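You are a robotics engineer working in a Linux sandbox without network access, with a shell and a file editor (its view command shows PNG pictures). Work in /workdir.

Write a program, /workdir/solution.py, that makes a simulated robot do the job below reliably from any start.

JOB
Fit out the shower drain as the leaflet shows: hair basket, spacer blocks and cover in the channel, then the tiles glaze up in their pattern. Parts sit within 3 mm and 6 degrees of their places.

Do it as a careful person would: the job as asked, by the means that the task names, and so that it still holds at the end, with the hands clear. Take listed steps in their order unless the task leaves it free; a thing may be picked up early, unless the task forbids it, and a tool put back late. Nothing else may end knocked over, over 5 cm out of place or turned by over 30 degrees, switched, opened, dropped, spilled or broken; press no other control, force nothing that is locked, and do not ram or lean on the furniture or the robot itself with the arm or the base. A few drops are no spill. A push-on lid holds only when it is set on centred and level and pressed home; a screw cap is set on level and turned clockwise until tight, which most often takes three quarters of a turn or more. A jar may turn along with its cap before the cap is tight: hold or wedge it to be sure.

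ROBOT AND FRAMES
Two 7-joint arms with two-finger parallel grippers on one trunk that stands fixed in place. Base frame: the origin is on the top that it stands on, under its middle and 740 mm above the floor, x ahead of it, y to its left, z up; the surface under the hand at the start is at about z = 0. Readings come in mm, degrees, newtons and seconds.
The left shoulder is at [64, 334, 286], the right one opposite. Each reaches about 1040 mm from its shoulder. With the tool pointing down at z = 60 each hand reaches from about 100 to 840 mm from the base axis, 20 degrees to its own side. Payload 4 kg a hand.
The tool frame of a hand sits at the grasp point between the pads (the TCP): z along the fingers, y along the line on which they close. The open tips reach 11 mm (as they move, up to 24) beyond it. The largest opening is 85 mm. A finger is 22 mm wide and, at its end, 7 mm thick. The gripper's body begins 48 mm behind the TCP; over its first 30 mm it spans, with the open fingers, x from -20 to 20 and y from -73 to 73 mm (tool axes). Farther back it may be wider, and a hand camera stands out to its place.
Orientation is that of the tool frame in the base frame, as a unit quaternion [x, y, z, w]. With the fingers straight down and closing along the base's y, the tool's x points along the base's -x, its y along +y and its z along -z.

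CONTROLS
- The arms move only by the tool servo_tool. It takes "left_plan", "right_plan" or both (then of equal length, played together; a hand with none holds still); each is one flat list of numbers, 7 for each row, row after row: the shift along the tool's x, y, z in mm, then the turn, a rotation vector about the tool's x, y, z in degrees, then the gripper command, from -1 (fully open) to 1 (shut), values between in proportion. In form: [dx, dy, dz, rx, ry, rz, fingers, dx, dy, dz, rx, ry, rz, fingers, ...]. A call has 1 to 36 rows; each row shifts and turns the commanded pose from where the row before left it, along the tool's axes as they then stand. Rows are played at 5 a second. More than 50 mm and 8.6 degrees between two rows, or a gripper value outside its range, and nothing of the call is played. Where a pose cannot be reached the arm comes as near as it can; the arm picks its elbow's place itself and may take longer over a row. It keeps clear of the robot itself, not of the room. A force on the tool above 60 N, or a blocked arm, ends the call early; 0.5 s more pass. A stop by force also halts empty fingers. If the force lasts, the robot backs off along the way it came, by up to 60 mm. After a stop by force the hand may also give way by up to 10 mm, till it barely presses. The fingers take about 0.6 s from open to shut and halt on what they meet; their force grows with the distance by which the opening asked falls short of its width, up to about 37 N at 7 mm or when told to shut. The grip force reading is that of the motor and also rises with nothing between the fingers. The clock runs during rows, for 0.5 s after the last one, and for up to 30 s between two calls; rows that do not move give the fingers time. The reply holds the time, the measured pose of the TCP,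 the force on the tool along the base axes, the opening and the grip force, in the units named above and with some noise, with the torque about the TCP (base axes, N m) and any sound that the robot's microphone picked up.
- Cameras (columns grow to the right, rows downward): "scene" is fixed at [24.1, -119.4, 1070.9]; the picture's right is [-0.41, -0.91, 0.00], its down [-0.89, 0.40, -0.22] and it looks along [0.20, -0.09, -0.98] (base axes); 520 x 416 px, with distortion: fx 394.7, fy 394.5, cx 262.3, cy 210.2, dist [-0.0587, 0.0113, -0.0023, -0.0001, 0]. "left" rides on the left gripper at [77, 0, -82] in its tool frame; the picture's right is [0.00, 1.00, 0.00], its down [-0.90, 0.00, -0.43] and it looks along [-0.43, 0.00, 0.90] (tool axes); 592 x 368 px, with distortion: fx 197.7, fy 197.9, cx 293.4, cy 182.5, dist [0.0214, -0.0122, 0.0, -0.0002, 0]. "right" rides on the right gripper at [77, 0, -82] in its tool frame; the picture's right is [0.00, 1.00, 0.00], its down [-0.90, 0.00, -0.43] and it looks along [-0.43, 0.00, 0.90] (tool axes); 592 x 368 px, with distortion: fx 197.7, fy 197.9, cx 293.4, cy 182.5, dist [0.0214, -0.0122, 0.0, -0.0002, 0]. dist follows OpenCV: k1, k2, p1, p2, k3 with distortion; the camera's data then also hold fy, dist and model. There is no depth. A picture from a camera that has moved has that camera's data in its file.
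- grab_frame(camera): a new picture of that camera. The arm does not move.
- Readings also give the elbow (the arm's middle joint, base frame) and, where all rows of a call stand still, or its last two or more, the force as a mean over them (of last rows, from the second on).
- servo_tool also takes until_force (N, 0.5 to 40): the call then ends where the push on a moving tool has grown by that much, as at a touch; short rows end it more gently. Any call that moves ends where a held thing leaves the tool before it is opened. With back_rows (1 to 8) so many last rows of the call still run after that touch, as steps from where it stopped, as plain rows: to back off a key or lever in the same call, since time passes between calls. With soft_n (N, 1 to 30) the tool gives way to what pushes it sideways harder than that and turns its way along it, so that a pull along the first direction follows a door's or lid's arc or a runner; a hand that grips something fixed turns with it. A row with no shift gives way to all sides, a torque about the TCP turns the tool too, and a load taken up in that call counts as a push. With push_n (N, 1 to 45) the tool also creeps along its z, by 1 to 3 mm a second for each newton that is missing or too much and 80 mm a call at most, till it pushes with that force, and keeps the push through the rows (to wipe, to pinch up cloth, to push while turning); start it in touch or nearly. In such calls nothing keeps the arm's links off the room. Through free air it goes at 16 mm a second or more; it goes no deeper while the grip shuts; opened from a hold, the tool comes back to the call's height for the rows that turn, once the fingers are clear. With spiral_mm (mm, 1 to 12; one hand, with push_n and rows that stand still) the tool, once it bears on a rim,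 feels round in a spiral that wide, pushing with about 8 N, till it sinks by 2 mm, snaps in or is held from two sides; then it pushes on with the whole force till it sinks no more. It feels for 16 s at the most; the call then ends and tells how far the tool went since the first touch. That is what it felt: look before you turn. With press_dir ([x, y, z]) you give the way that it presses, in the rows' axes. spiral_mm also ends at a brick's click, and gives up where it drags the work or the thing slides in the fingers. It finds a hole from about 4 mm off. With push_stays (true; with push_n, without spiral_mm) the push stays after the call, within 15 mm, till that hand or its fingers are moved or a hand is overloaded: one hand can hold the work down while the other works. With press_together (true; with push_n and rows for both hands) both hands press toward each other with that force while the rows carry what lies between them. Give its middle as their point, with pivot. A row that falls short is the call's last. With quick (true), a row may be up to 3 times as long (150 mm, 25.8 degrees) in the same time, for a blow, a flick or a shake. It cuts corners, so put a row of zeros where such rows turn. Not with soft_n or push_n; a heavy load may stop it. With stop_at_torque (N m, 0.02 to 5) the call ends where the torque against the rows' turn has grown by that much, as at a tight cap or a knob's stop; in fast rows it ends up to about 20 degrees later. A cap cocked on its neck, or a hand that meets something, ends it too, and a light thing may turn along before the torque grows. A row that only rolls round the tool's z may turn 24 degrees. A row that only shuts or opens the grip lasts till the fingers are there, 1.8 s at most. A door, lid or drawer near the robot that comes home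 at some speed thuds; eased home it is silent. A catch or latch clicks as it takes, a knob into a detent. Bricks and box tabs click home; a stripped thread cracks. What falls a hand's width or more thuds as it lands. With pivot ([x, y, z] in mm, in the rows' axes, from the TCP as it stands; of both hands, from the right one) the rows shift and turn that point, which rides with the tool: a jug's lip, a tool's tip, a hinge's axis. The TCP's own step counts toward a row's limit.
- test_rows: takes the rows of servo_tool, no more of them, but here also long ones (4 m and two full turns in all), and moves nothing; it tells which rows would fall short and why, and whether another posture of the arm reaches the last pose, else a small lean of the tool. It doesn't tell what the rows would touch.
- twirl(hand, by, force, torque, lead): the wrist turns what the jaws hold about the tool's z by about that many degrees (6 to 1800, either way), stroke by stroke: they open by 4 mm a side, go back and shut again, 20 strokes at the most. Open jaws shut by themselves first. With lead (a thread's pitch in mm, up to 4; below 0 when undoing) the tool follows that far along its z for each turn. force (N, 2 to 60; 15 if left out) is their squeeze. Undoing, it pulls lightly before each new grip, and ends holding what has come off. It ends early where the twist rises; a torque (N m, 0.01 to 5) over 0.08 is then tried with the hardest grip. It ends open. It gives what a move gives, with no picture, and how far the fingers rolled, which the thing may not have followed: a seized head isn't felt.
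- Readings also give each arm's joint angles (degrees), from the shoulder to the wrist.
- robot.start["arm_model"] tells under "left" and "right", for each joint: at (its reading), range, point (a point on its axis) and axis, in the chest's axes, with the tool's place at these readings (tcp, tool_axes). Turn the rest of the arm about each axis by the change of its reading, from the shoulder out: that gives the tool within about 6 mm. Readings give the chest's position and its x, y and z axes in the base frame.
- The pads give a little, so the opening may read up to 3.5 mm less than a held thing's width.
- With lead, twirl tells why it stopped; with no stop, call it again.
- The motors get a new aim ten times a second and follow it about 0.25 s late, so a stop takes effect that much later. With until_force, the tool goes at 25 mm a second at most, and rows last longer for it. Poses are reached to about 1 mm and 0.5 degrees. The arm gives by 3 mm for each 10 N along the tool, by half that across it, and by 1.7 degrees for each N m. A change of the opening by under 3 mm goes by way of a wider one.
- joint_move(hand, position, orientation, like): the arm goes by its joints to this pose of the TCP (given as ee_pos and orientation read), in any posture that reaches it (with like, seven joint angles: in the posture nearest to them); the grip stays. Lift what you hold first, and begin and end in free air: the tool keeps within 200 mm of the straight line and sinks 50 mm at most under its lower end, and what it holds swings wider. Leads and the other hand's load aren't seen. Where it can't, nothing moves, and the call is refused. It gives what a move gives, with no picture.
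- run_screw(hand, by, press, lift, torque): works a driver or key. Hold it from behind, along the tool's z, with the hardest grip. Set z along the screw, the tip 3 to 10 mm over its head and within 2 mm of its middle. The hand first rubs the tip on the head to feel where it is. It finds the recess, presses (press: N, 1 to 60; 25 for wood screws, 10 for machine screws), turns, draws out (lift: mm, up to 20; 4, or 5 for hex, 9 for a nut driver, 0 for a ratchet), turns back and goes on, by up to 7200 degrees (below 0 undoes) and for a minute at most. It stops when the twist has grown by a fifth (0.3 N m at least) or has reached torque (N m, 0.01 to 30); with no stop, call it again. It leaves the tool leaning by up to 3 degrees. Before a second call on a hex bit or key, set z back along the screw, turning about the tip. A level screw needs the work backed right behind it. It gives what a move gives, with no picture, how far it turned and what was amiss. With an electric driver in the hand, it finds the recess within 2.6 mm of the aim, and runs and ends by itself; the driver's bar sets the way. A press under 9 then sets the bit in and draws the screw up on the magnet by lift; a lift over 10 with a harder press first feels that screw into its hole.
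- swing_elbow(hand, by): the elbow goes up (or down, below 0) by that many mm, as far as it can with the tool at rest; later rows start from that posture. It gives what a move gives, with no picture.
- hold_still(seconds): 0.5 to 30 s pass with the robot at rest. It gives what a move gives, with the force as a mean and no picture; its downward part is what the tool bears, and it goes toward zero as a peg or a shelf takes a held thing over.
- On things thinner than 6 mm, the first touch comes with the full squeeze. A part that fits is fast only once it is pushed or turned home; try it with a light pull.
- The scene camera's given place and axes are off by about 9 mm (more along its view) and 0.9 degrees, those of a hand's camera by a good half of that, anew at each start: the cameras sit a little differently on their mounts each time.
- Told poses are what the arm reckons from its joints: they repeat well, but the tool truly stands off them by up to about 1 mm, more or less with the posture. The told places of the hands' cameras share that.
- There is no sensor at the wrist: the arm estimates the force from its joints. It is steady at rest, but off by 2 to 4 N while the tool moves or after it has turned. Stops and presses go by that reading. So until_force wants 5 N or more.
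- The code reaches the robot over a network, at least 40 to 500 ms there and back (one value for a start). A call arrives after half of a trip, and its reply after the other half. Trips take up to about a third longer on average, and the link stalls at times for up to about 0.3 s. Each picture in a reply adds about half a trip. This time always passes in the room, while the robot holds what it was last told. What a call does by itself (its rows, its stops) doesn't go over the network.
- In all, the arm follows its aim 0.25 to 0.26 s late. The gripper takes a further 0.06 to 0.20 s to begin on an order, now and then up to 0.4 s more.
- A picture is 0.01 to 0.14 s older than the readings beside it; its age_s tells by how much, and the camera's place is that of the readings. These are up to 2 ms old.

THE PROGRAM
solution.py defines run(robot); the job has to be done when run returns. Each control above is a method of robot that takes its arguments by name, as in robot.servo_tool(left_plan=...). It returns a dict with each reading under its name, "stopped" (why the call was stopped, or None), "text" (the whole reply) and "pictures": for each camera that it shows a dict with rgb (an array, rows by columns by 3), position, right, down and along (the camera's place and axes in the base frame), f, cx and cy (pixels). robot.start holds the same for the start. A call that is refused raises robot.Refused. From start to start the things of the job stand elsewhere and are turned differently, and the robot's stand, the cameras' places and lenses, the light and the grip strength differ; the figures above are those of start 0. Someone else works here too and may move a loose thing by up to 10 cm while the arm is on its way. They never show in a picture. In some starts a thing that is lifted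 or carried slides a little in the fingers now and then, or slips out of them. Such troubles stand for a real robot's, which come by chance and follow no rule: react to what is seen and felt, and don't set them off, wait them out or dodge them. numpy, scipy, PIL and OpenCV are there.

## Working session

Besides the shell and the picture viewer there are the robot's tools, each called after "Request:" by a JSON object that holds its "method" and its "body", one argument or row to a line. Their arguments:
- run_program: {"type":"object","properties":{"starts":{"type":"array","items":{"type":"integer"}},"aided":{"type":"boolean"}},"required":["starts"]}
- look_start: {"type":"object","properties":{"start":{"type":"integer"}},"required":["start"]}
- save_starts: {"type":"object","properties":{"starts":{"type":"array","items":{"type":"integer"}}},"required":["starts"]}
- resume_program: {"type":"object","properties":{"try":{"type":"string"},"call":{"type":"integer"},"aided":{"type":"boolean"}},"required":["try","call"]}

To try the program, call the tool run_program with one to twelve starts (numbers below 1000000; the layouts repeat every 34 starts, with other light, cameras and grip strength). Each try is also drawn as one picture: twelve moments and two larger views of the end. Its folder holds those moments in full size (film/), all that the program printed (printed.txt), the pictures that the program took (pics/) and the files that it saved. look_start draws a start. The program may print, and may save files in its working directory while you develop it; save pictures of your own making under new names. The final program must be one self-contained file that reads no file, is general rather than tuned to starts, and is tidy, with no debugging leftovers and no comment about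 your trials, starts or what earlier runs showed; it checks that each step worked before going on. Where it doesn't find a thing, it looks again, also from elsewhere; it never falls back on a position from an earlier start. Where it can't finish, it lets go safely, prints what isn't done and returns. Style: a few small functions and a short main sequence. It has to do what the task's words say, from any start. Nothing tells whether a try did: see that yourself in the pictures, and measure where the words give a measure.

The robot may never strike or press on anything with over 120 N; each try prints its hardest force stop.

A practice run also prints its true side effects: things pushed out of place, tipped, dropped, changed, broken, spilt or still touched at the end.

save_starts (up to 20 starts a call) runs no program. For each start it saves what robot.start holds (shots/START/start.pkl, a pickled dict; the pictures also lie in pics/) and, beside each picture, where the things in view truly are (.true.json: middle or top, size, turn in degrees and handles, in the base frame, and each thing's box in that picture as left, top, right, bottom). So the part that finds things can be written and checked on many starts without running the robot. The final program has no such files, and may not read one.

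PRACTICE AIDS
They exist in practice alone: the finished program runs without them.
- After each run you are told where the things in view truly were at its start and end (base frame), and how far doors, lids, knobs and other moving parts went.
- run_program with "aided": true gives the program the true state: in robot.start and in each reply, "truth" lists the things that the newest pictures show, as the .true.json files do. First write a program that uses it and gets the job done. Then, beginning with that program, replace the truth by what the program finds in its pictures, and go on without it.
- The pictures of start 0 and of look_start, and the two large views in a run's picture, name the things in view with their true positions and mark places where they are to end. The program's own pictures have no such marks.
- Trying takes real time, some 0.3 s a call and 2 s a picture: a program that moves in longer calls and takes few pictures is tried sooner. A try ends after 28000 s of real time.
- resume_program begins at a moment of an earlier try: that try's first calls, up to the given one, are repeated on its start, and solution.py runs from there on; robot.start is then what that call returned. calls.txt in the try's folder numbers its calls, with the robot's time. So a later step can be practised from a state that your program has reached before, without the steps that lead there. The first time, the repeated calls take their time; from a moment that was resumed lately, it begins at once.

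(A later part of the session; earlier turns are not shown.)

Request:
{"method": "run_program", "body": {
  "starts": [102,316,433,403,50,175,480,530,570,611,633,659],
  "aided": true
}}

```text
start 102: the program ran to its end; ended at 441 s after 220 calls; force stops 0; side effects: drain cover is still touched; picture: runs/015_start102/film.png
truly, at the start (base frame, mm): hair basket middle [81.0, -224.0, 23.0], turned 68.0 degrees; spacer block middle [-27.0, -207.0, 7.0], turned 151.0 degrees; spacer block middle [215.0, -435.0, 7.0], turned -101.0 degrees; drain cover middle [424.0, -447.0, 4.0], turned 85.0 degrees; blue mosaic tile middle [429.0, -127.0, 6.0], turned -116.0 degrees; white mosaic tile middle [362.0, -235.0, 6.0], turned 175.0 degrees; green mosaic tile middle [300.0, -162.0, 6.0], turned 90.0 degrees; green mosaic tile middle [200.0, -219.0, 6.0], turned -92.0 degrees; white mosaic tile middle [242.0, -49.0, 6.0], turned 73.0 degrees; blue mosaic tile middle [446.0, -224.0, 6.0], turned 26.0 degrees; jet leaflet middle [594.0, 137.0, 133.0], turned -90.0 degrees; chrome trim ring middle [425.0, 47.0, 17.0], turned -90.0 degrees; drain leaflet middle [594.0, -393.0, 133.0], turned -90.0 degrees; furred jet nozzle middle [340.0, 12.0, 18.0], turned -90.0 degrees; retainer nut middle [410.0, 137.0, 11.0], turned -90.0 degrees; white jet nozzle middle [260.0, 12.0, 18.0], turned -90.0 degrees
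truly, at the end (base frame, mm): hair basket middle [296.0, -483.0, 35.0], turned -51.0 degrees; spacer block middle [296.0, -373.0, 53.0], turned 90.0 degrees; spacer block middle [295.0, -593.0, 53.0], turned -90.0 degrees; drain cover middle [295.0, -483.0, 108.0], turned 90.0 degrees; blue mosaic tile middle [429.0, -127.0, 6.0], turned -116.0 degrees; white mosaic tile middle [362.0, -235.0, 6.0], turned 175.0 degrees; green mosaic tile middle [300.0, -162.0, 6.0], turned 90.0 degrees; green mosaic tile middle [200.0, -219.0, 6.0], turned -92.0 degrees; white mosaic tile middle [242.0, -49.0, 6.0], turned 73.0 degrees; blue mosaic tile middle [446.0, -224.0, 6.0], turned 26.0 degrees; drain leaflet middle [594.0, -393.0, 133.0], turned -90.0 degrees; seat ring middle [410.0, 207.0, 5.0], turned -90.0 degrees; retainer nut middle [410.0, 137.0, 11.0], turned -90.0 degrees; jet leaflet middle [594.0, 137.0, 133.0], turned -90.0 degrees
CRASH 305, in carry_over
    put_down(scene, arm, step, way, in_hand)
    ~~~~~~~~^^^^^^^^^^^^^^^^^^^^^^^^^^^^^^^^
  File "solution.py", line 1439, in put_down
    _put_down(scene, arm, step, way, in_hand)
    ~~~~~~~~~^^^^^^^^^^^^^^^^^^^^^^^^^^^^^^^^
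  File "solution.py", line 1266, in put_down
    in_hand = check_grip(scene, arm, part, way, in_hand)
  File "solution.py", line 1245, in check_grip

start 316: the program ran to its end; ended at 586 s after 296 calls; force stops 0; side effects: drain cover is still touched; picture: runs/015_start316/film.png
truly, at the start (base frame, mm): hair basket middle [240.0, 1.0, 23.0], turned 42.0 degrees; spacer block middle [57.0, -428.0, 7.0], turned -99.0 degrees; spacer block middle [156.0, -12.0, 7.0], turned 17.0 degrees; drain cover middle [321.0, -452.0, 4.0], turned 75.0 degrees; blue mosaic tile middle [437.0, -28.0, 6.0], turned 104.0 degrees; white mosaic tile middle [22.0, -123.0, 6.0], turned -175.0 degrees; green mosaic tile middle [341.0, -235.0, 6.0], turned 122.0 degrees; green mosaic tile middle [98.0, -160.0, 6.0], turned 125.0 degrees; white mosaic tile middle [189.0, -142.0, 6.0], turned 64.0 degrees; blue mosaic tile middle [337.0, -6.0, 6.0], turned 53.0 degrees; drain leaflet middle [494.0, -293.0, 133.0], turned -90.0 degrees; jet leaflet middle [494.0, 237.0, 133.0], turned -90.0 degrees; chrome trim ring middle [325.0, 147.0, 17.0], turned -90.0 degrees; furred jet nozzle middle [240.0, 112.0, 18.0], turned -90.0 degrees
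truly, at the end (base frame, mm): spacer block middle [195.0, -494.0, 53.0], turned 90.0 degrees; spacer block middle [194.0, -273.0, 53.0], turned 90.0 degrees; drain cover middle [195.0, -384.0, 104.0], turned 90.0 degrees; white mosaic tile middle [22.0, -123.0, 6.0], turned -175.0 degrees; green mosaic tile middle [341.0, -235.0, 6.0], turned 122.0 degrees; green mosaic tile middle [98.0, -160.0, 6.0], turned 125.0 degrees; white mosaic tile middle [189.0, -142.0, 6.0], turned 64.0 degrees; blue mosaic tile middle [337.0, -6.0, 6.0], turned 53.0 degrees; drain leaflet middle [494.0, -293.0, 133.0], turned -90.0 degrees
 423.1 TROUBLE the orange spacer block does not go down into its place
CRASH 305, in carry_over
    put_down(scene, arm, step, way, in_hand)
    ~~~~~~~~^^^^^^^^^^^^^^^^^^^^^^^^^^^^^^^^
  File "solution.py", line 1439, in put_down
    _put_down(scene, arm, step, way, in_hand)
    ~~~~~~~~~^^^^^^^^^^^^^^^^^^^^^^^^^^^^^^^^
  File "solution.py", line 1266, in put_down
    in_hand = check_grip(scene,

start 433: the program ran to its end; ended at 482 s after 205 calls; force stops 0; side effects: drain cover is still touched; picture: runs/015_start433/film.png
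truly, at the start (base frame, mm): hair basket middle [25.0, -147.0, 23.0], turned 50.0 degrees; spacer block middle [112.0, -100.0, 7.0], turned 158.0 degrees; spacer block middle [211.0, -212.0, 7.0], turned -59.0 degrees; drain cover middle [413.0, -403.0, 4.0], turned -85.0 degrees; blue mosaic tile middle [314.0, -108.0, 6.0], turned -92.0 degrees; white mosaic tile middle [267.0, 35.0, 6.0], turned -19.0 degrees; green mosaic tile middle [292.0, -36.0, 6.0], turned 180.0 degrees; green mosaic tile middle [162.0, -370.0, 6.0], turned 5.0 degrees; white mosaic tile middle [427.0, -191.0, 6.0], turned 155.0 degrees; blue mosaic tile middle [390.0, 19.0, 6.0], turned 20.0 degrees; drain leaflet middle [591.0, -308.0, 133.0], turned -88.0 degrees; chrome trim ring middle [425.0, 147.0, 17.0], turned -90.0 degrees; furred jet nozzle middle [340.0, 112.0, 18.0], turned -90.0 degrees; jet leaflet middle [594.0, 237.0, 133.0], turned -90.0 degrees; white jet nozzle middle [260.0, 112.0, 18.0], turned -90.0 degrees; retainer nut middle [410.0, 237.0, 11.0], turned -90.0 degrees
truly, at the end (base frame, mm): hair basket middle [295.0, -384.0, 35.0], turned 80.0 degrees; spacer block middle [294.0, -273.0, 53.0], turned -90.0 degrees; spacer block middle [295.0, -492.0, 53.0], turned -90.0 degrees; drain cover middle [295.0, -383.0, 106.0], turned -90.0 degrees; blue mosaic tile middle [314.0, -108.0, 6.0], turned -92.0 degrees; white mosaic tile middle [267.0, 35.0, 6.0], turned -19.0 degrees; green mosaic tile middle [292.0, -36.0, 6.0], turned 180.0 degrees; green mosaic tile middle [162.0, -370.0, 6.0], turned 5.0 degrees; white mosaic tile middle [427.0, -191.0, 6.0], turned 155.0 degrees; blue mosaic tile middle [390.0, 19.0, 6.0], turned 20.0 degrees; drain leaflet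 middle [591.0, -308.0, 133.0], turned -88.0 degrees; retainer nut middle [410.0, 237.0, 11.0], turned -90.0 degrees; red scrap tray middle [290.0, 389.0, 13.0], turned -90.0 degrees; jet leaflet middle [594.0, 237.0, 133.0], turned -90.0 degrees; chrome trim ring middle [425.0, 147.0, 17.0], turned -90.0 degrees; furred jet nozzle middle [340.0, 112.0, 18.0], turned -90.0 degrees
CRASH 305, in carry_over
    put_down(scene, arm, step, way, in_hand)
    ~~~~~~~~^^^^^^^^^^^^^^^^^^^^^^^^^^^^^^^^
  File "solution.py", line 1439, in put_down
    _put_down(scene, arm, step, way, in_hand)
    ~~~~~~~~~^^^^^^^^^^^^^^^^^^^^^^^^^^^^^^^^
  File "solution.py", line 1266, in put_down
    in_hand = check_grip(scene, arm, part, way, in_hand)
  File "solution.py", line 1245, in check_grip

start 403: the program ran to its end; ended at 457 s after 213 calls; force stops 0; side effects: drain cover is still touched; picture: runs/015_start403/film.png
truly, at the start (base frame, mm): hair basket middle [52.0, -88.0, 23.0], turned 88.0 degrees; spacer block middle [290.0, -159.0, 7.0], turned 91.0 degrees; spacer block middle [156.0, -391.0, 7.0], turned -23.0 degrees; drain cover middle [450.0, -401.0, 4.0], turned -93.0 degrees; blue mosaic tile middle [129.0, -253.0, 6.0], turned 65.0 degrees; white mosaic tile middle [301.0, 41.0, 6.0], turned 37.0 degrees; green mosaic tile middle [363.0, -124.0, 6.0], turned 7.0 degrees; green mosaic tile middle [402.0, 33.0, 6.0], turned -45.0 degrees; white mosaic tile middle [201.0, -162.0, 6.0], turned 140.0 degrees; blue mosaic tile middle [512.0, -57.0, 6.0], turned -5.0 degrees; drain leaflet middle [596.0, -344.0, 133.0], turned -90.0 degrees; jet leaflet middle [594.0, 237.0, 133.0], turned -90.0 degrees; chrome trim ring middle [425.0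, 147.0, 17.0], turned -90.0 degrees; furred jet nozzle middle [340.0, 112.0, 18.0], turned -90.0 degrees; retainer nut middle [410.0, 237.0, 11.0], turned -90.0 degrees; white jet nozzle middle [260.0, 112.0, 18.0], turned -90.0 degrees
truly, at the end (base frame, mm): hair basket middle [295.0, -383.0, 35.0], turned 118.0 degrees; spacer block middle [296.0, -273.0, 53.0], turned 90.0 degrees; spacer block middle [295.0, -493.0, 53.0], turned 90.0 degrees; drain cover middle [295.0, -384.0, 106.0], turned -90.0 degrees; blue mosaic tile middle [129.0, -253.0, 6.0], turned 65.0 degrees; white mosaic tile middle [301.0, 41.0, 6.0], turned 37.0 degrees; green mosaic tile middle [363.0, -124.0, 6.0], turned 7.0 degrees; green mosaic tile middle [402.0, 33.0, 6.0], turned -45.0 degrees; white mosaic tile middle [201.0, -162.0, 6.0], turned 140.0 degrees; blue mosaic tile middle [512.0, -57.0, 6.0], turned -5.0 degrees; drain leaflet middle [596.0, -344.0, 133.0], turned -90.0 degrees; retainer nut middle [410.0, 237.0, 11.0], turned -90.0 degrees; seat ring middle [410.0, 307.0, 5.0], turned -90.0 degrees; red scrap tray middle [290.0, 389.0, 13.0], turned -90.0 degrees; jet leaflet middle [594.0, 237.0, 133.0], turned -90.0 degrees; chrome trim ring middle [425.0, 147.0, 17.0], turned -90.0 degrees
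CRASH 305, in carry_over
    put_down(scene, arm, step, way, in_hand)
    ~~~~~~~~^^^^^^^^^^^^^^^^^^^^^^^^^^^^^^^^
  File "solution.py", line 1439, in put_down
    _put_down(scene, arm, step, way, in_hand)
    ~~~~~~~~~^^^^^^^^^^^^^^^^^^^^^^^^^^^^^^^^
  File "solution.py", line 1266, in put_down
    in_hand = check_grip(scene, arm, part, way, in_hand)
  File "solution.py", line 1245, in check_grip

start 50: the program ran to its end; ended at 583 s after 271 calls; force stops 0; side effects: drain cover is still touched; picture: runs/015_start50/film.png
truly, at the start (base frame, mm): hair basket middle [255.0, 56.0, 23.0], turned -80.0 degrees; spacer block middle [234.0, -64.0, 7.0], turned -123.0 degrees; spacer block middle [235.0, -399.0, 7.0], turned -175.0 degrees; drain cover middle [406.0, -396.0, 4.0], turned -88.0 degrees; blue mosaic tile middle [387.0, -57.0, 6.0], turned -66.0 degrees; white mosaic tile middle [238.0, -139.0, 6.0], turned -38.0 degrees; green mosaic tile middle [172.0, -430.0, 6.0], turned -159.0 degrees; green mosaic tile middle [92.0, -120.0, 6.0], turned -40.0 degrees; white mosaic tile middle [350.0, -166.0, 6.0], turned 79.0 degrees; blue mosaic tile middle [397.0, 38.0, 6.0], turned -11.0 degrees; drain leaflet middle [567.0, -284.0, 133.0], turned -87.0 degrees; lift rod middle [625.0, -920.0, 65.0], turned -90.0 degrees; chrome trim ring middle [425.0, 147.0, 17.0], turned -90.0 degrees; red cartridge middle [520.0, -920.0, 35.0], turned -90.0 degrees; furred jet nozzle middle [340.0, 112.0, 18.0], turned -90.0 degrees; tall trim bell middle [370.0, -905.0, 18.0], turned -90.0 degrees
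truly, at the end (base frame, mm): hair basket middle [296.0, -383.0, 35.0], turned -163.0 degrees; spacer block middle [295.0, -493.0, 53.0], turned 90.0 degrees; spacer block middle [295.0, -273.0, 53.0], turned -90.0 degrees; drain cover middle [295.0, -383.0, 106.0], turned -90.0 degrees; blue mosaic tile middle [387.0, -57.0, 6.0], turned -66.0 degrees; white mosaic tile middle [238.0, -139.0, 6.0], turned -38.0 degrees; green mosaic tile middle [172.0, -430.0, 6.0], turned -159.0 degrees; green mosaic tile middle [92.0, -120.0, 6.0], turned -40.0 degrees; white mosaic tile middle [350.0, -166.0, 6.0], turned 79.0 degrees; blue mosaic tile middle [397.0, 38.0, 6.0], turned -11.0 degrees; drain leaflet middle [567.0, -284.0, 133.0], turned -87.0 degrees; retainer nut middle [410.0, 237.0, 11.0], turned -90.0 degrees; seat ring middle [410.0, 307.0, 5.0], turned -90.0 degrees; red scrap tray middle [290.0, 389.0, 13.0], turned -90.0 degrees; jet leaflet middle [594.0, 237.0, 133.0], turned -90.0 degrees; chrome trim ring middle [425.0, 147.0, 17.0], turned -90.0 degrees
 275.8 TROUBLE the hair basket is not where it was
CRASH 305, in carry_over
    put_down(scene, arm, step, way, in_hand)
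    ~~~~~~~~^^^^^^^^^^^^^^^^^^^^^^^^^^^^^^^^
  File "solution.py", line 1439, in put_down
    _put_down(scene, arm, step, way, in_hand)
    ~~~~~~~~~^^^^^^^^^^^^^^^^^^^^^^^^^^^^^^^^
  File "solution.py", line 1266, in put_down
    in_hand = check_grip(scene, arm, part, way, in_h

start 175: the program ran to its end; ended at 469 s after 215 calls; force stops 0; side effects: drain cover is still touched; picture: runs/015_start175/film.png
truly, at the start (base frame, mm): hair basket middle [5.0, 136.0, 23.0], turned -8.0 degrees; spacer block middle [28.0, -135.0, 7.0], turned -3.0 degrees; spacer block middle [99.0, -46.0, 7.0], turned -17.0 degrees; drain cover middle [309.0, -227.0, 4.0], turned -92.0 degrees; blue mosaic tile middle [264.0, 45.0, 6.0], turned -83.0 degrees; white mosaic tile middle [100.0, 106.0, 6.0], turned 137.0 degrees; green mosaic tile middle [255.0, 244.0, 6.0], turned 79.0 degrees; green mosaic tile middle [-8.0, 208.0, 6.0], turned 112.0 degrees; white mosaic tile middle [341.0, -22.0, 6.0], turned 12.0 degrees; blue mosaic tile middle [290.0, 142.0, 6.0], turned 57.0 degrees; drain leaflet middle [488.0, -101.0, 133.0], turned -90.0 degrees; jet leaflet middle [494.0, 437.0, 133.0], turned -90.0 degrees; chrome trim ring middle [325.0, 347.0, 17.0], turned -90.0 degrees; furred jet nozzle middle [240.0, 312.0, 18.0], turned -90.0 degrees; retainer nut middle [310.0, 437.0, 11.0], turned -90.0 degrees; white jet nozzle middle [160.0, 312.0, 18.0], turned -90.0 degrees
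truly, at the end (base frame, mm): hair basket middle [195.0, -183.0, 35.0], turned -101.0 degrees; spacer block middle [195.0, -293.0, 53.0], turned 90.0 degrees; spacer block middle [195.0, -74.0, 53.0], turned 90.0 degrees; drain cover middle [195.0, -182.0, 107.0], turned -90.0 degrees; blue mosaic tile middle [264.0, 45.0, 6.0], turned -83.0 degrees; white mosaic tile middle [100.0, 106.0, 6.0], turned 137.0 degrees; green mosaic tile middle [255.0, 244.0, 6.0], turned 79.0 degrees; green mosaic tile middle [-8.0, 208.0, 6.0], turned 112.0 degrees; white mosaic tile middle [341.0, -22.0, 6.0], turned 12.0 degrees; blue mosaic tile middle [290.0, 142.0, 6.0], turned 57.0 degrees; drain leaflet middle [488.0, -101.0, 133.0], turned -90.0 degrees; tall trim bell middle [270.0, -705.0, 18.0], turned -90.0 degrees; base ring middle [270.0, -795.0, 4.0], turned -90.0 degrees; red cartridge middle [420.0, -720.0, 35.0], turned -90.0 degrees; lift rod middle [525.0, -720.0, 65.0], turned -90.0 degrees
CRASH 305, in carry_over
    put_down(scene, arm, step, way, in_hand)
    ~~~~~~~~^^^^^^^^^^^^^^^^^^^^^^^^^^^^^^^^
  File "solution.py", line 1439, in put_down
    _put_down(scene, arm, step, way, in_hand)
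    ~~~~~~~~~^^^^^^^^^^^^^^^^^^^^^^^^^^^^^^^^
  File "solution.py", line 1266, in put_down
    in_hand = check_grip(scene, arm, part, way, in_hand)
  File "solution.py", line 1245, in check_grip

start 480: the program ran to its end; ended at 392 s after 195 calls; force stops 0; side effects: drain cover is still touched; picture: runs/015_start480/film.png
truly, at the start (base frame, mm): hair basket middle [285.0, -223.0, 23.0], turned -164.0 degrees; spacer block middle [342.0, -150.0, 7.0], turned 88.0 degrees; spacer block middle [40.0, -225.0, 7.0], turned 97.0 degrees; drain cover middle [408.0, -441.0, 4.0], turned -96.0 degrees; blue mosaic tile middle [345.0, -55.0, 6.0], turned 32.0 degrees; white mosaic tile middle [170.0, -331.0, 6.0], turned -70.0 degrees; green mosaic tile middle [219.0, -138.0, 6.0], turned 142.0 degrees; green mosaic tile middle [143.0, -496.0, 6.0], turned 64.0 degrees; white mosaic tile middle [381.0, -241.0, 6.0], turned 152.0 degrees; blue mosaic tile middle [451.0, -161.0, 6.0], turned 8.0 degrees; drain leaflet middle [569.0, -427.0, 133.0], turned -90.0 degrees; jet leaflet middle [594.0, 137.0, 133.0], turned -90.0 degrees; chrome trim ring middle [425.0, 47.0, 17.0], turned -90.0 degrees; furred jet nozzle middle [340.0, 12.0, 18.0], turned -90.0 degrees; retainer nut middle [410.0, 137.0, 11.0], turned -90.0 degrees; white jet nozzle middle [260.0, 12.0, 18.0], turned -90.0 degrees
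truly, at the end (base frame, mm): hair basket middle [295.0, -483.0, 35.0], turned 167.0 degrees; spacer block middle [296.0, -373.0, 53.0], turned 90.0 degrees; spacer block middle [295.0, -593.0, 53.0], turned -91.0 degrees; drain cover middle [295.0, -482.0, 107.0], turned -90.0 degrees; blue mosaic tile middle [345.0, -55.0, 6.0], turned 32.0 degrees; white mosaic tile middle [170.0, -331.0, 6.0], turned -70.0 degrees; green mosaic tile middle [219.0, -138.0, 6.0], turned 142.0 degrees; green mosaic tile middle [143.0, -496.0, 6.0], turned 64.0 degrees; white mosaic tile middle [381.0, -241.0, 6.0], turned 152.0 degrees; blue mosaic tile middle [451.0, -161.0, 6.0], turned 8.0 degrees; drain leaflet middle [569.0, -427.0, 133.0], turned -90.0 degrees; retainer nut middle [410.0, 137.0, 11.0], turned -90.0 degrees; jet leaflet middle [594.0, 137.0, 133.0], turned -90.0 degrees
CRASH 305, in carry_over
    put_down(scene, arm, step, way, in_hand)
    ~~~~~~~~^^^^^^^^^^^^^^^^^^^^^^^^^^^^^^^^
  File "solution.py", line 1439, in put_down
    _put_down(scene, arm, step, way, in_hand)
    ~~~~~~~~~^^^^^^^^^^^^^^^^^^^^^^^^^^^^^^^^
  File "solution.py", line 1266, in put_down
    in_hand = check_grip(scene, arm, part, way, in_hand)
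  File "solution.py", line 1245, in check_grip

start 530: the program ran to its end; ended at 466 s after 221 calls; force stops 0; side effects: drain cover is still touched; picture: runs/015_start530/film.png
truly, at the start (base frame, mm): hair basket middle [221.0, -10.0, 23.0], turned -36.0 degrees; spacer block middle [-23.0, -122.0, 7.0], turned 109.0 degrees; spacer block middle [139.0, -268.0, 7.0], turned 156.0 degrees; drain cover middle [364.0, -417.0, 4.0], turned -93.0 degrees; blue mosaic tile middle [395.0, -68.0, 6.0], turned 4.0 degrees; white mosaic tile middle [104.0, -21.0, 6.0], turned -53.0 degrees; green mosaic tile middle [344.0, -158.0, 6.0], turned -127.0 degrees; green mosaic tile middle [318.0, -28.0, 6.0], turned -58.0 degrees; white mosaic tile middle [160.0, -113.0, 6.0], turned 165.0 degrees; blue mosaic tile middle [243.0, -138.0, 6.0], turned -179.0 degrees; drain leaflet middle [527.0, -325.0, 133.0], turned -92.0 degrees; jet leaflet middle [544.0, 187.0, 133.0], turned -90.0 degrees; chrome trim ring middle [375.0, 97.0, 17.0], turned -90.0 degrees; furred jet nozzle middle [290.0, 62.0, 18.0], turned -90.0 degrees; retainer nut middle [360.0, 187.0, 11.0], turned -90.0 degrees; white jet nozzle middle [210.0, 62.0, 18.0], turned -90.0 degrees
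truly, at the end (base frame, mm): hair basket middle [246.0, -433.0, 35.0], turned -96.0 degrees; spacer block middle [244.0, -323.0, 53.0], turned -90.0 degrees; spacer block middle [244.0, -542.0, 53.0], turned -90.0 degrees; drain cover middle [245.0, -433.0, 106.0], turned -90.0 degrees; blue mosaic tile middle [395.0, -68.0, 6.0], turned 4.0 degrees; white mosaic tile middle [104.0, -21.0, 6.0], turned -53.0 degrees; green mosaic tile middle [344.0, -158.0, 6.0], turned -127.0 degrees; green mosaic tile middle [318.0, -28.0, 6.0], turned -58.0 degrees; white mosaic tile middle [160.0, -113.0, 6.0], turned 165.0 degrees; blue mosaic tile middle [243.0, -138.0, 6.0], turned -179.0 degrees; drain leaflet middle [527.0, -325.0, 133.0], turned -92.0 degrees; jet leaflet middle [544.0, 187.0, 133.0], turned -90.0 degrees; seat ring middle [360.0, 257.0, 5.0], turned -90.0 degrees; retainer nut middle [360.0, 187.0, 11.0], turned -90.0 degrees; red scrap tray middle [240.0, 339.0, 13.0], turned -90.0 degrees; chrome trim ring middle [375.0, 97.0, 17.0], turned -90.0 degrees
CRASH 305, in carry_over
    put_down(scene, arm, step, way, in_hand)
    ~~~~~~~~^^^^^^^^^^^^^^^^^^^^^^^^^^^^^^^^
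  File "solution.py", line 1439, in put_down
    _put_down(scene, arm, step, way, in_hand)
    ~~~~~~~~~^^^^^^^^^^^^^^^^^^^^^^^^^^^^^^^^
  File "solution.py", line 1266, in put_down
    in_hand = check_grip(scene, arm, part, way, in_hand)
  File "solution.py", line 1245, in check_grip

start 570: the program ran to its end; ended at 410 s after 185 calls; force stops 0; side effects: drain cover is still touched; picture: runs/015_start570/film.png
truly, at the start (base frame, mm): hair basket middle [390.0, -140.0, 23.0], turned -165.0 degrees; spacer block middle [17.0, -198.0, 7.0], turned 176.0 degrees; spacer block middle [200.0, -375.0, 7.0], turned -2.0 degrees; drain cover middle [414.0, -473.0, 4.0], turned 102.0 degrees; blue mosaic tile middle [255.0, -169.0, 6.0], turned -46.0 degrees; white mosaic tile middle [145.0, -291.0, 6.0], turned 88.0 degrees; green mosaic tile middle [378.0, -55.0, 6.0], turned 28.0 degrees; green mosaic tile middle [306.0, -243.0, 6.0], turned 84.0 degrees; white mosaic tile middle [448.0, -234.0, 6.0], turned -21.0 degrees; blue mosaic tile middle [466.0, -113.0, 6.0], turned -175.0 degrees; drain leaflet middle [597.0, -411.0, 133.0], turned -90.0 degrees; jet leaflet middle [594.0, 137.0, 133.0], turned -90.0 degrees; chrome trim ring middle [425.0, 47.0, 17.0], turned -90.0 degrees; furred jet nozzle middle [340.0, 12.0, 18.0], turned -90.0 degrees; retainer nut middle [410.0, 137.0, 11.0], turned -90.0 degrees; white jet nozzle middle [260.0, 12.0, 18.0], turned -90.0 degrees
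truly, at the end (base frame, mm): hair basket middle [295.0, -483.0, 35.0], turned 165.0 degrees; spacer block middle [296.0, -373.0, 53.0], turned 90.0 degrees; spacer block middle [295.0, -593.0, 53.0], turned -90.0 degrees; drain cover middle [294.0, -483.0, 107.0], turned 90.0 degrees; blue mosaic tile middle [255.0, -169.0, 6.0], turned -46.0 degrees; white mosaic tile middle [145.0, -291.0, 6.0], turned 88.0 degrees; green mosaic tile middle [378.0, -55.0, 6.0], turned 28.0 degrees; green mosaic tile middle [306.0, -243.0, 6.0], turned 84.0 degrees; white mosaic tile middle [448.0, -234.0, 6.0], turned -21.0 degrees; blue mosaic tile middle [466.0, -113.0, 6.0], turned -175.0 degrees; drain leaflet middle [597.0, -411.0, 133.0], turned -90.0 degrees; red scrap tray middle [290.0, 289.0, 13.0], turned -90.0 degrees; seat ring middle [410.0, 207.0, 5.0], turned -90.0 degrees; retainer nut middle [410.0, 137.0, 11.0], turned -90.0 degrees; jet leaflet middle [594.0, 137.0, 133.0], turned -90.0 degrees
CRASH 305, in carry_over
    put_down(scene, arm, step, way, in_hand)
    ~~~~~~~~^^^^^^^^^^^^^^^^^^^^^^^^^^^^^^^^
  File "solution.py", line 1439, in put_down
    _put_down(scene, arm, step, way, in_hand)
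    ~~~~~~~~~^^^^^^^^^^^^^^^^^^^^^^^^^^^^^^^^
  File "solution.py", line 1266, in put_down
    in_hand = check_grip(scene, arm, part, way, in_hand)
  File "solution.py", line 1245, in check_grip

start 611: the program ran to its end; ended at 445 s after 189 calls; force stops 0; side effects: drain cover is still touched; picture: runs/015_start611/film.png
truly, at the start (base frame, mm): hair basket middle [282.0, 39.0, 23.0], turned 96.0 degrees; spacer block middle [66.0, -166.0, 7.0], turned -31.0 degrees; spacer block middle [471.0, -237.0, 7.0], turned -175.0 degrees; drain cover middle [400.0, -404.0, 4.0], turned -93.0 degrees; blue mosaic tile middle [360.0, 4.0, 6.0], turned -162.0 degrees; white mosaic tile middle [130.0, -58.0, 6.0], turned -102.0 degrees; green mosaic tile middle [401.0, -203.0, 6.0], turned 74.0 degrees; green mosaic tile middle [301.0, -129.0, 6.0], turned 161.0 degrees; white mosaic tile middle [159.0, -323.0, 6.0], turned 79.0 degrees; blue mosaic tile middle [441.0, -44.0, 6.0], turned 6.0 degrees; chrome trim ring middle [425.0, 147.0, 17.0], turned -90.0 degrees; furred jet nozzle middle [340.0, 112.0, 18.0], turned -90.0 degrees; jet leaflet middle [594.0, 237.0, 133.0], turned -90.0 degrees; drain leaflet middle [594.0, -293.0, 133.0], turned -90.0 degrees; white jet nozzle middle [260.0, 112.0, 18.0], turned -90.0 degrees; retainer nut middle [410.0, 237.0, 11.0], turned -90.0 degrees
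truly, at the end (base frame, mm): hair basket middle [296.0, -383.0, 35.0], turned 36.0 degrees; spacer block middle [296.0, -274.0, 53.0], turned -90.0 degrees; spacer block middle [295.0, -493.0, 53.0], turned 90.0 degrees; drain cover middle [295.0, -383.0, 105.0], turned 90.0 degrees; blue mosaic tile middle [360.0, 4.0, 6.0], turned -162.0 degrees; white mosaic tile middle [130.0, -58.0, 6.0], turned -102.0 degrees; green mosaic tile middle [401.0, -203.0, 6.0], turned 74.0 degrees; green mosaic tile middle [301.0, -129.0, 6.0], turned 161.0 degrees; white mosaic tile middle [159.0, -323.0, 6.0], turned 79.0 degrees; blue mosaic tile middle [441.0, -44.0, 6.0], turned 6.0 degrees; drain leaflet middle [594.0, -293.0, 133.0], turned -90.0 degrees; retainer nut middle [410.0, 237.0, 11.0], turned -90.0 degrees; seat ring middle [410.0, 307.0, 5.0], turned -90.0 degrees; red scrap tray middle [290.0, 389.0, 13.0], turned -90.0 degrees; jet leaflet middle [594.0, 237.0, 133.0], turned -90.0 degrees; chrome trim ring middle [425.0, 147.0, 17.0], turned -90.0 degrees
CRASH 305, in carry_over
    put_down(scene, arm, step, way, in_hand)
    ~~~~~~~~^^^^^^^^^^^^^^^^^^^^^^^^^^^^^^^^
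  File "solution.py", line 1439, in put_down
    _put_down(scene, arm, step, way, in_hand)
    ~~~~~~~~~^^^^^^^^^^^^^^^^^^^^^^^^^^^^^^^^
  File "solution.py", line 1266, in put_down
    in_hand = check_grip(scene, arm, part, way, in_hand)
  File "solution.py", line 1245, in check_grip

start 633: the program ran to its end; ended at 476 s after 202 calls; force stops 0; side effects: drain cover is still touched; picture: runs/015_start633/film.png
truly, at the start (base frame, mm): hair basket middle [121.0, -179.0, 23.0], turned -8.0 degrees; spacer block middle [212.0, -127.0, 7.0], turned 19.0 degrees; spacer block middle [205.0, -438.0, 7.0], turned 142.0 degrees; drain cover middle [413.0, -358.0, 4.0], turned -87.0 degrees; blue mosaic tile middle [105.0, 17.0, 6.0], turned 129.0 degrees; white mosaic tile middle [307.0, 8.0, 6.0], turned 66.0 degrees; green mosaic tile middle [445.0, -95.0, 6.0], turned -111.0 degrees; green mosaic tile middle [333.0, -120.0, 6.0], turned -101.0 degrees; white mosaic tile middle [524.0, -77.0, 6.0], turned -120.0 degrees; blue mosaic tile middle [405.0, -22.0, 6.0], turned -10.0 degrees; drain leaflet middle [577.0, -370.0, 133.0], turned -92.0 degrees; chrome trim ring middle [425.0, 147.0, 17.0], turned -90.0 degrees; furred jet nozzle middle [340.0, 112.0, 18.0], turned -90.0 degrees; jet leaflet middle [594.0, 237.0, 133.0], turned -90.0 degrees; white jet nozzle middle [260.0, 112.0, 18.0], turned -90.0 degrees; retainer nut middle [410.0, 237.0, 11.0], turned -90.0 degrees
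truly, at the end (base frame, mm): hair basket middle [295.0, -384.0, 35.0], turned -8.0 degrees; spacer block middle [295.0, -493.0, 53.0], turned -90.0 degrees; spacer block middle [295.0, -272.0, 53.0], turned -90.0 degrees; drain cover middle [295.0, -383.0, 105.0], turned -90.0 degrees; blue mosaic tile middle [105.0, 17.0, 6.0], turned 129.0 degrees; white mosaic tile middle [307.0, 8.0, 6.0], turned 66.0 degrees; green mosaic tile middle [445.0, -95.0, 6.0], turned -111.0 degrees; green mosaic tile middle [333.0, -120.0, 6.0], turned -101.0 degrees; white mosaic tile middle [524.0, -77.0, 6.0], turned -120.0 degrees; blue mosaic tile middle [405.0, -22.0, 6.0], turned -10.0 degrees; drain leaflet middle [577.0, -370.0, 133.0], turned -92.0 degrees; retainer nut middle [410.0, 237.0, 11.0], turned -90.0 degrees; jet leaflet middle [594.0, 237.0, 133.0], turned -90.0 degrees; chrome trim ring middle [425.0, 147.0, 17.0], turned -90.0 degrees; furred jet nozzle middle [340.0, 112.0, 18.0], turned -90.0 degrees; white jet nozzle middle [260.0, 112.0, 18.0], turned -90.0 degrees
CRASH 305, in carry_over
    put_down(scene, arm, step, way, in_hand)
    ~~~~~~~~^^^^^^^^^^^^^^^^^^^^^^^^^^^^^^^^
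  File "solution.py", line 1439, in put_down
    _put_down(scene, arm, step, way, in_hand)
    ~~~~~~~~~^^^^^^^^^^^^^^^^^^^^^^^^^^^^^^^^
  File "solution.py", line 1266, in put_down
    in_hand = check_grip(scene, arm, part, way, in_hand)
  File "solution.py", line 1245, in check_grip

start 659: the program ran to its end; ended at 432 s after 170 calls; force stops 0; side effects: drain cover is still touched; picture: runs/015_start659/film.png
truly, at the start (base frame, mm): hair basket middle [88.0, -167.0, 23.0], turned 104.0 degrees; spacer block middle [181.0, -219.0, 7.0], turned -76.0 degrees; spacer block middle [202.0, -574.0, 7.0], turned -44.0 degrees; drain cover middle [425.0, -547.0, 4.0], turned 90.0 degrees; blue mosaic tile middle [390.0, -171.0, 6.0], turned 8.0 degrees; white mosaic tile middle [84.0, -83.0, 6.0], turned 10.0 degrees; green mosaic tile middle [433.0, -296.0, 6.0], turned 45.0 degrees; green mosaic tile middle [205.0, -290.0, 6.0], turned 13.0 degrees; white mosaic tile middle [398.0, -78.0, 6.0], turned 18.0 degrees; blue mosaic tile middle [313.0, -242.0, 6.0], turned 55.0 degrees; drain leaflet middle [588.0, -426.0, 133.0], turned -91.0 degrees; furred jet nozzle middle [340.0, 12.0, 18.0], turned -90.0 degrees; chrome trim ring middle [425.0, 47.0, 17.0], turned -90.0 degrees; white jet nozzle middle [260.0, 12.0, 18.0], turned -90.0 degrees; jet leaflet middle [594.0, 137.0, 133.0], turned -90.0 degrees; retainer nut middle [410.0, 137.0, 11.0], turned -90.0 degrees
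truly, at the end (base frame, mm): hair basket middle [296.0, -482.0, 35.0], turned 44.0 degrees; spacer block middle [296.0, -373.0, 53.0], turned -90.0 degrees; drain cover middle [295.0, -483.0, 108.0], turned 90.0 degrees; blue mosaic tile middle [390.0, -171.0, 6.0], turned 8.0 degrees; white mosaic tile middle [84.0, -83.0, 6.0], turned 10.0 degrees; green mosaic tile middle [205.0, -290.0, 6.0], turned 13.0 degrees; white mosaic tile middle [398.0, -78.0, 6.0], turned 18.0 degrees; blue mosaic tile middle [313.0, -242.0, 6.0], turned 55.0 degrees; drain leaflet middle [588.0, -426.0, 133.0], turned -91.0 degrees; red scrap tray middle [290.0, 289.0, 13.0], turned -90.0 degrees; seat ring middle [410.0, 207.0, 5.0], turned -90.0 degrees; retainer nut middle [410.0, 137.0, 11.0], turned -90.0 degrees; jet leaflet middle [594.0, 137.0, 133.0], turned -90.0 degrees
CRASH 305, in carry_over
    put_down(scene, arm, step, way, in_hand)
    ~~~~~~~~^^^^^^^^^^^^^^^^^^^^^^^^^^^^^^^^
  File "solution.py", line 1439, in put_down
    _put_down(scene, arm, step, way, in_hand)
    ~~~~~~~~~^^^^^^^^^^^^^^^^^^^^^^^^^^^^^^^^
  File "solution.py", line 1266, in put_down
    in_hand = check_grip(scene, arm, part, way, in_hand)
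  File "solution.py", line 1245, in check_grip
```

```bash
cd /workdir; ls dev dev/src; wc -l dev/src/*; tail -30 runs/015_start102/dbg.txt
```

```text
dev:
a.png
b.png
ba1.py
ba2.py
base.py
build.sh
c.png
cam.py
held.pkl
load.py
m0.png
m18.png
m27.png
m9.png
meas.py
meas2.py
meas3.py
montage.py
mount10.pkl
mount14.pkl
mount3.pkl
mount31.pkl
off3.npy
show.py
solution_009.py
solution_011.py
src
src_012
t1.py
t10.py
t11.py
t12.py
t13.py
t14.py
t15.py
t16.py
t17.py
t18.py
t19.py
t2.py
t20.py
t21.py
t22.py
t23.py
t24.py
t25.py
t26.py
t27.py
t28.py
t29.py
t3.py
t30.py
t31.py
t32.py
t33.py
t34.py
t35.py
t36.py
t37.py
t38.py
t39.py
t4.py
t40.py
t41.py
t42.py
t5.py
t6.py
t7.py
t8.py
t9.py
tail_debug.py
tail_survey.py
tail_x1.py
tail_x2.py
tkin.py
v.png
v1.png
v2.png
view.py
views3.pkl

dev/src:
a_geom.py
b_arm.py
c_route.py
d_view.py
e_model.py
ee_calib.py
f_scene.py
g_plan.py
h_act.py
  109 dev/src/a_geom.py
  177 dev/src/b_arm.py
   50 dev/src/c_route.py
   96 dev/src/d_view.py
  265 dev/src/e_model.py
   58 dev/src/ee_calib.py
  146 dev/src/f_scene.py
  165 dev/src/g_plan.py
  329 dev/src/h_act.py
 1395 total
 410.9     r ok  [ 387.8 -552.4  138.4] miss [-0.45  0.14 -0.1 ] op 85.1 F [ 0.6 -1.1 -1.7]  
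 420.0  v38,39,40,41 r cover True (424.7 -448.1 0.0 | 85.1) d [-0.07 -0.25 -0.04] [0.72 0.6  0.84 0.78  nan] TRUE [424.0, -447.0, 4.0] 85.0 tilt 0
 420.0 PLAN cover (424.7 -448.1 0.0 | 85.1) -> (295.1 -483.3 60.0 | 89.9) right tilt 0 lean 0 cost 2.8 53 True doubt 0
 422.1     r ok  [ 444.6 -567.7  138.7] miss [ 0.37 -0.16  0.2 ] op 63.2 F [ 5.1  3.2 -6.2]  
 427.2  v42 r cover True (424.5 -448.1 0.0 | 85.0) d [ 0.    0.16 -0.04] [0.88 0.49  nan 0.57  nan] TRUE [424.0, -447.0, 4.0] 85.0 tilt 0
 431.2     r ok  [ 424.6 -448.    45.3] miss [ 0.24  0.18 -0.64] op 63.2 F [0.2 0.4 2.8]  G
 431.2  v43 r cover True (424.5 -448.1 0.0 | 85.1) d [0.   0.06 0.1 ] [ nan 0.58  nan 0.77  nan] TRUE [424.0, -447.0, 4.0] 85.0 tilt 0
 432.5     r ok  [ 424.7 -448.    32.8] miss [ 0.41  0.18 -0.41] op 63.2 F [-0.2 -0.2 -0.9]  G
 433.9     r ok  [ 424.9 -448.1   23.1] miss [ 0.73  0.08 -0.95] op 63.2 F [0.2 0.7 0.2]  G
 435.2     r ok  [ 424.6 -448.1   23.2] miss [ 0.43  0.08 -0.85] op 53.1 F [-0.2  0.9 -0.4]  
 437.2     r ok  [ 425.3 -448.1  122.9] miss [ 0.7  0.  -0.3] op 53.1 F [-0.1  0.3 -2.3]  
 440.6     r ok  [ 294.5 -483.2  126.7] miss [-0.2   0.1   0.25] op 53.1 F [ 1.   0.8 -2.4]  
CRASH 305, in carry_over
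    put_down(scene, arm, step, way, in_hand)
    ~~~~~~~~^^^^^^^^^^^^^^^^^^^^^^^^^^^^^^^^
  File "solution.py", line 1439, in put_down
    _put_down(scene, arm, step, way, in_hand)
    ~~~~~~~~~^^^^^^^^^^^^^^^^^^^^^^^^^^^^^^^^
  File "solution.py", line 1266, in put_down
    in_hand = check_grip(scene, arm, part, way, in_hand)
  File "solution.py", line 1245, in check_grip
    part.pose = sunk if slid else fit(part.shape, part.pose, views, spread)
                                  ~~~^^^^^^^^^^^^^^^^^^^^^^^^^^^^^^^^^^^^^^
  File "solution.py", line 598, in fit
    steps[:, free] = random.multivariate_normal(mean, scatter, len(steps))
                     ~~~~~~~~~~~~~~~~~~~~~~~~~~^^^^^^^^^^^^^^^^^^^^^^^^^^^
  File "numpy/random/_generator.pyx", line 3898, in numpy.random._generator.Generator.multivariate_normal
ValueError: cannot reshape array of size 0 into shape (0)

channel (295.1 -483.3 0.0 | -90.1) views 45 t  440.6
```

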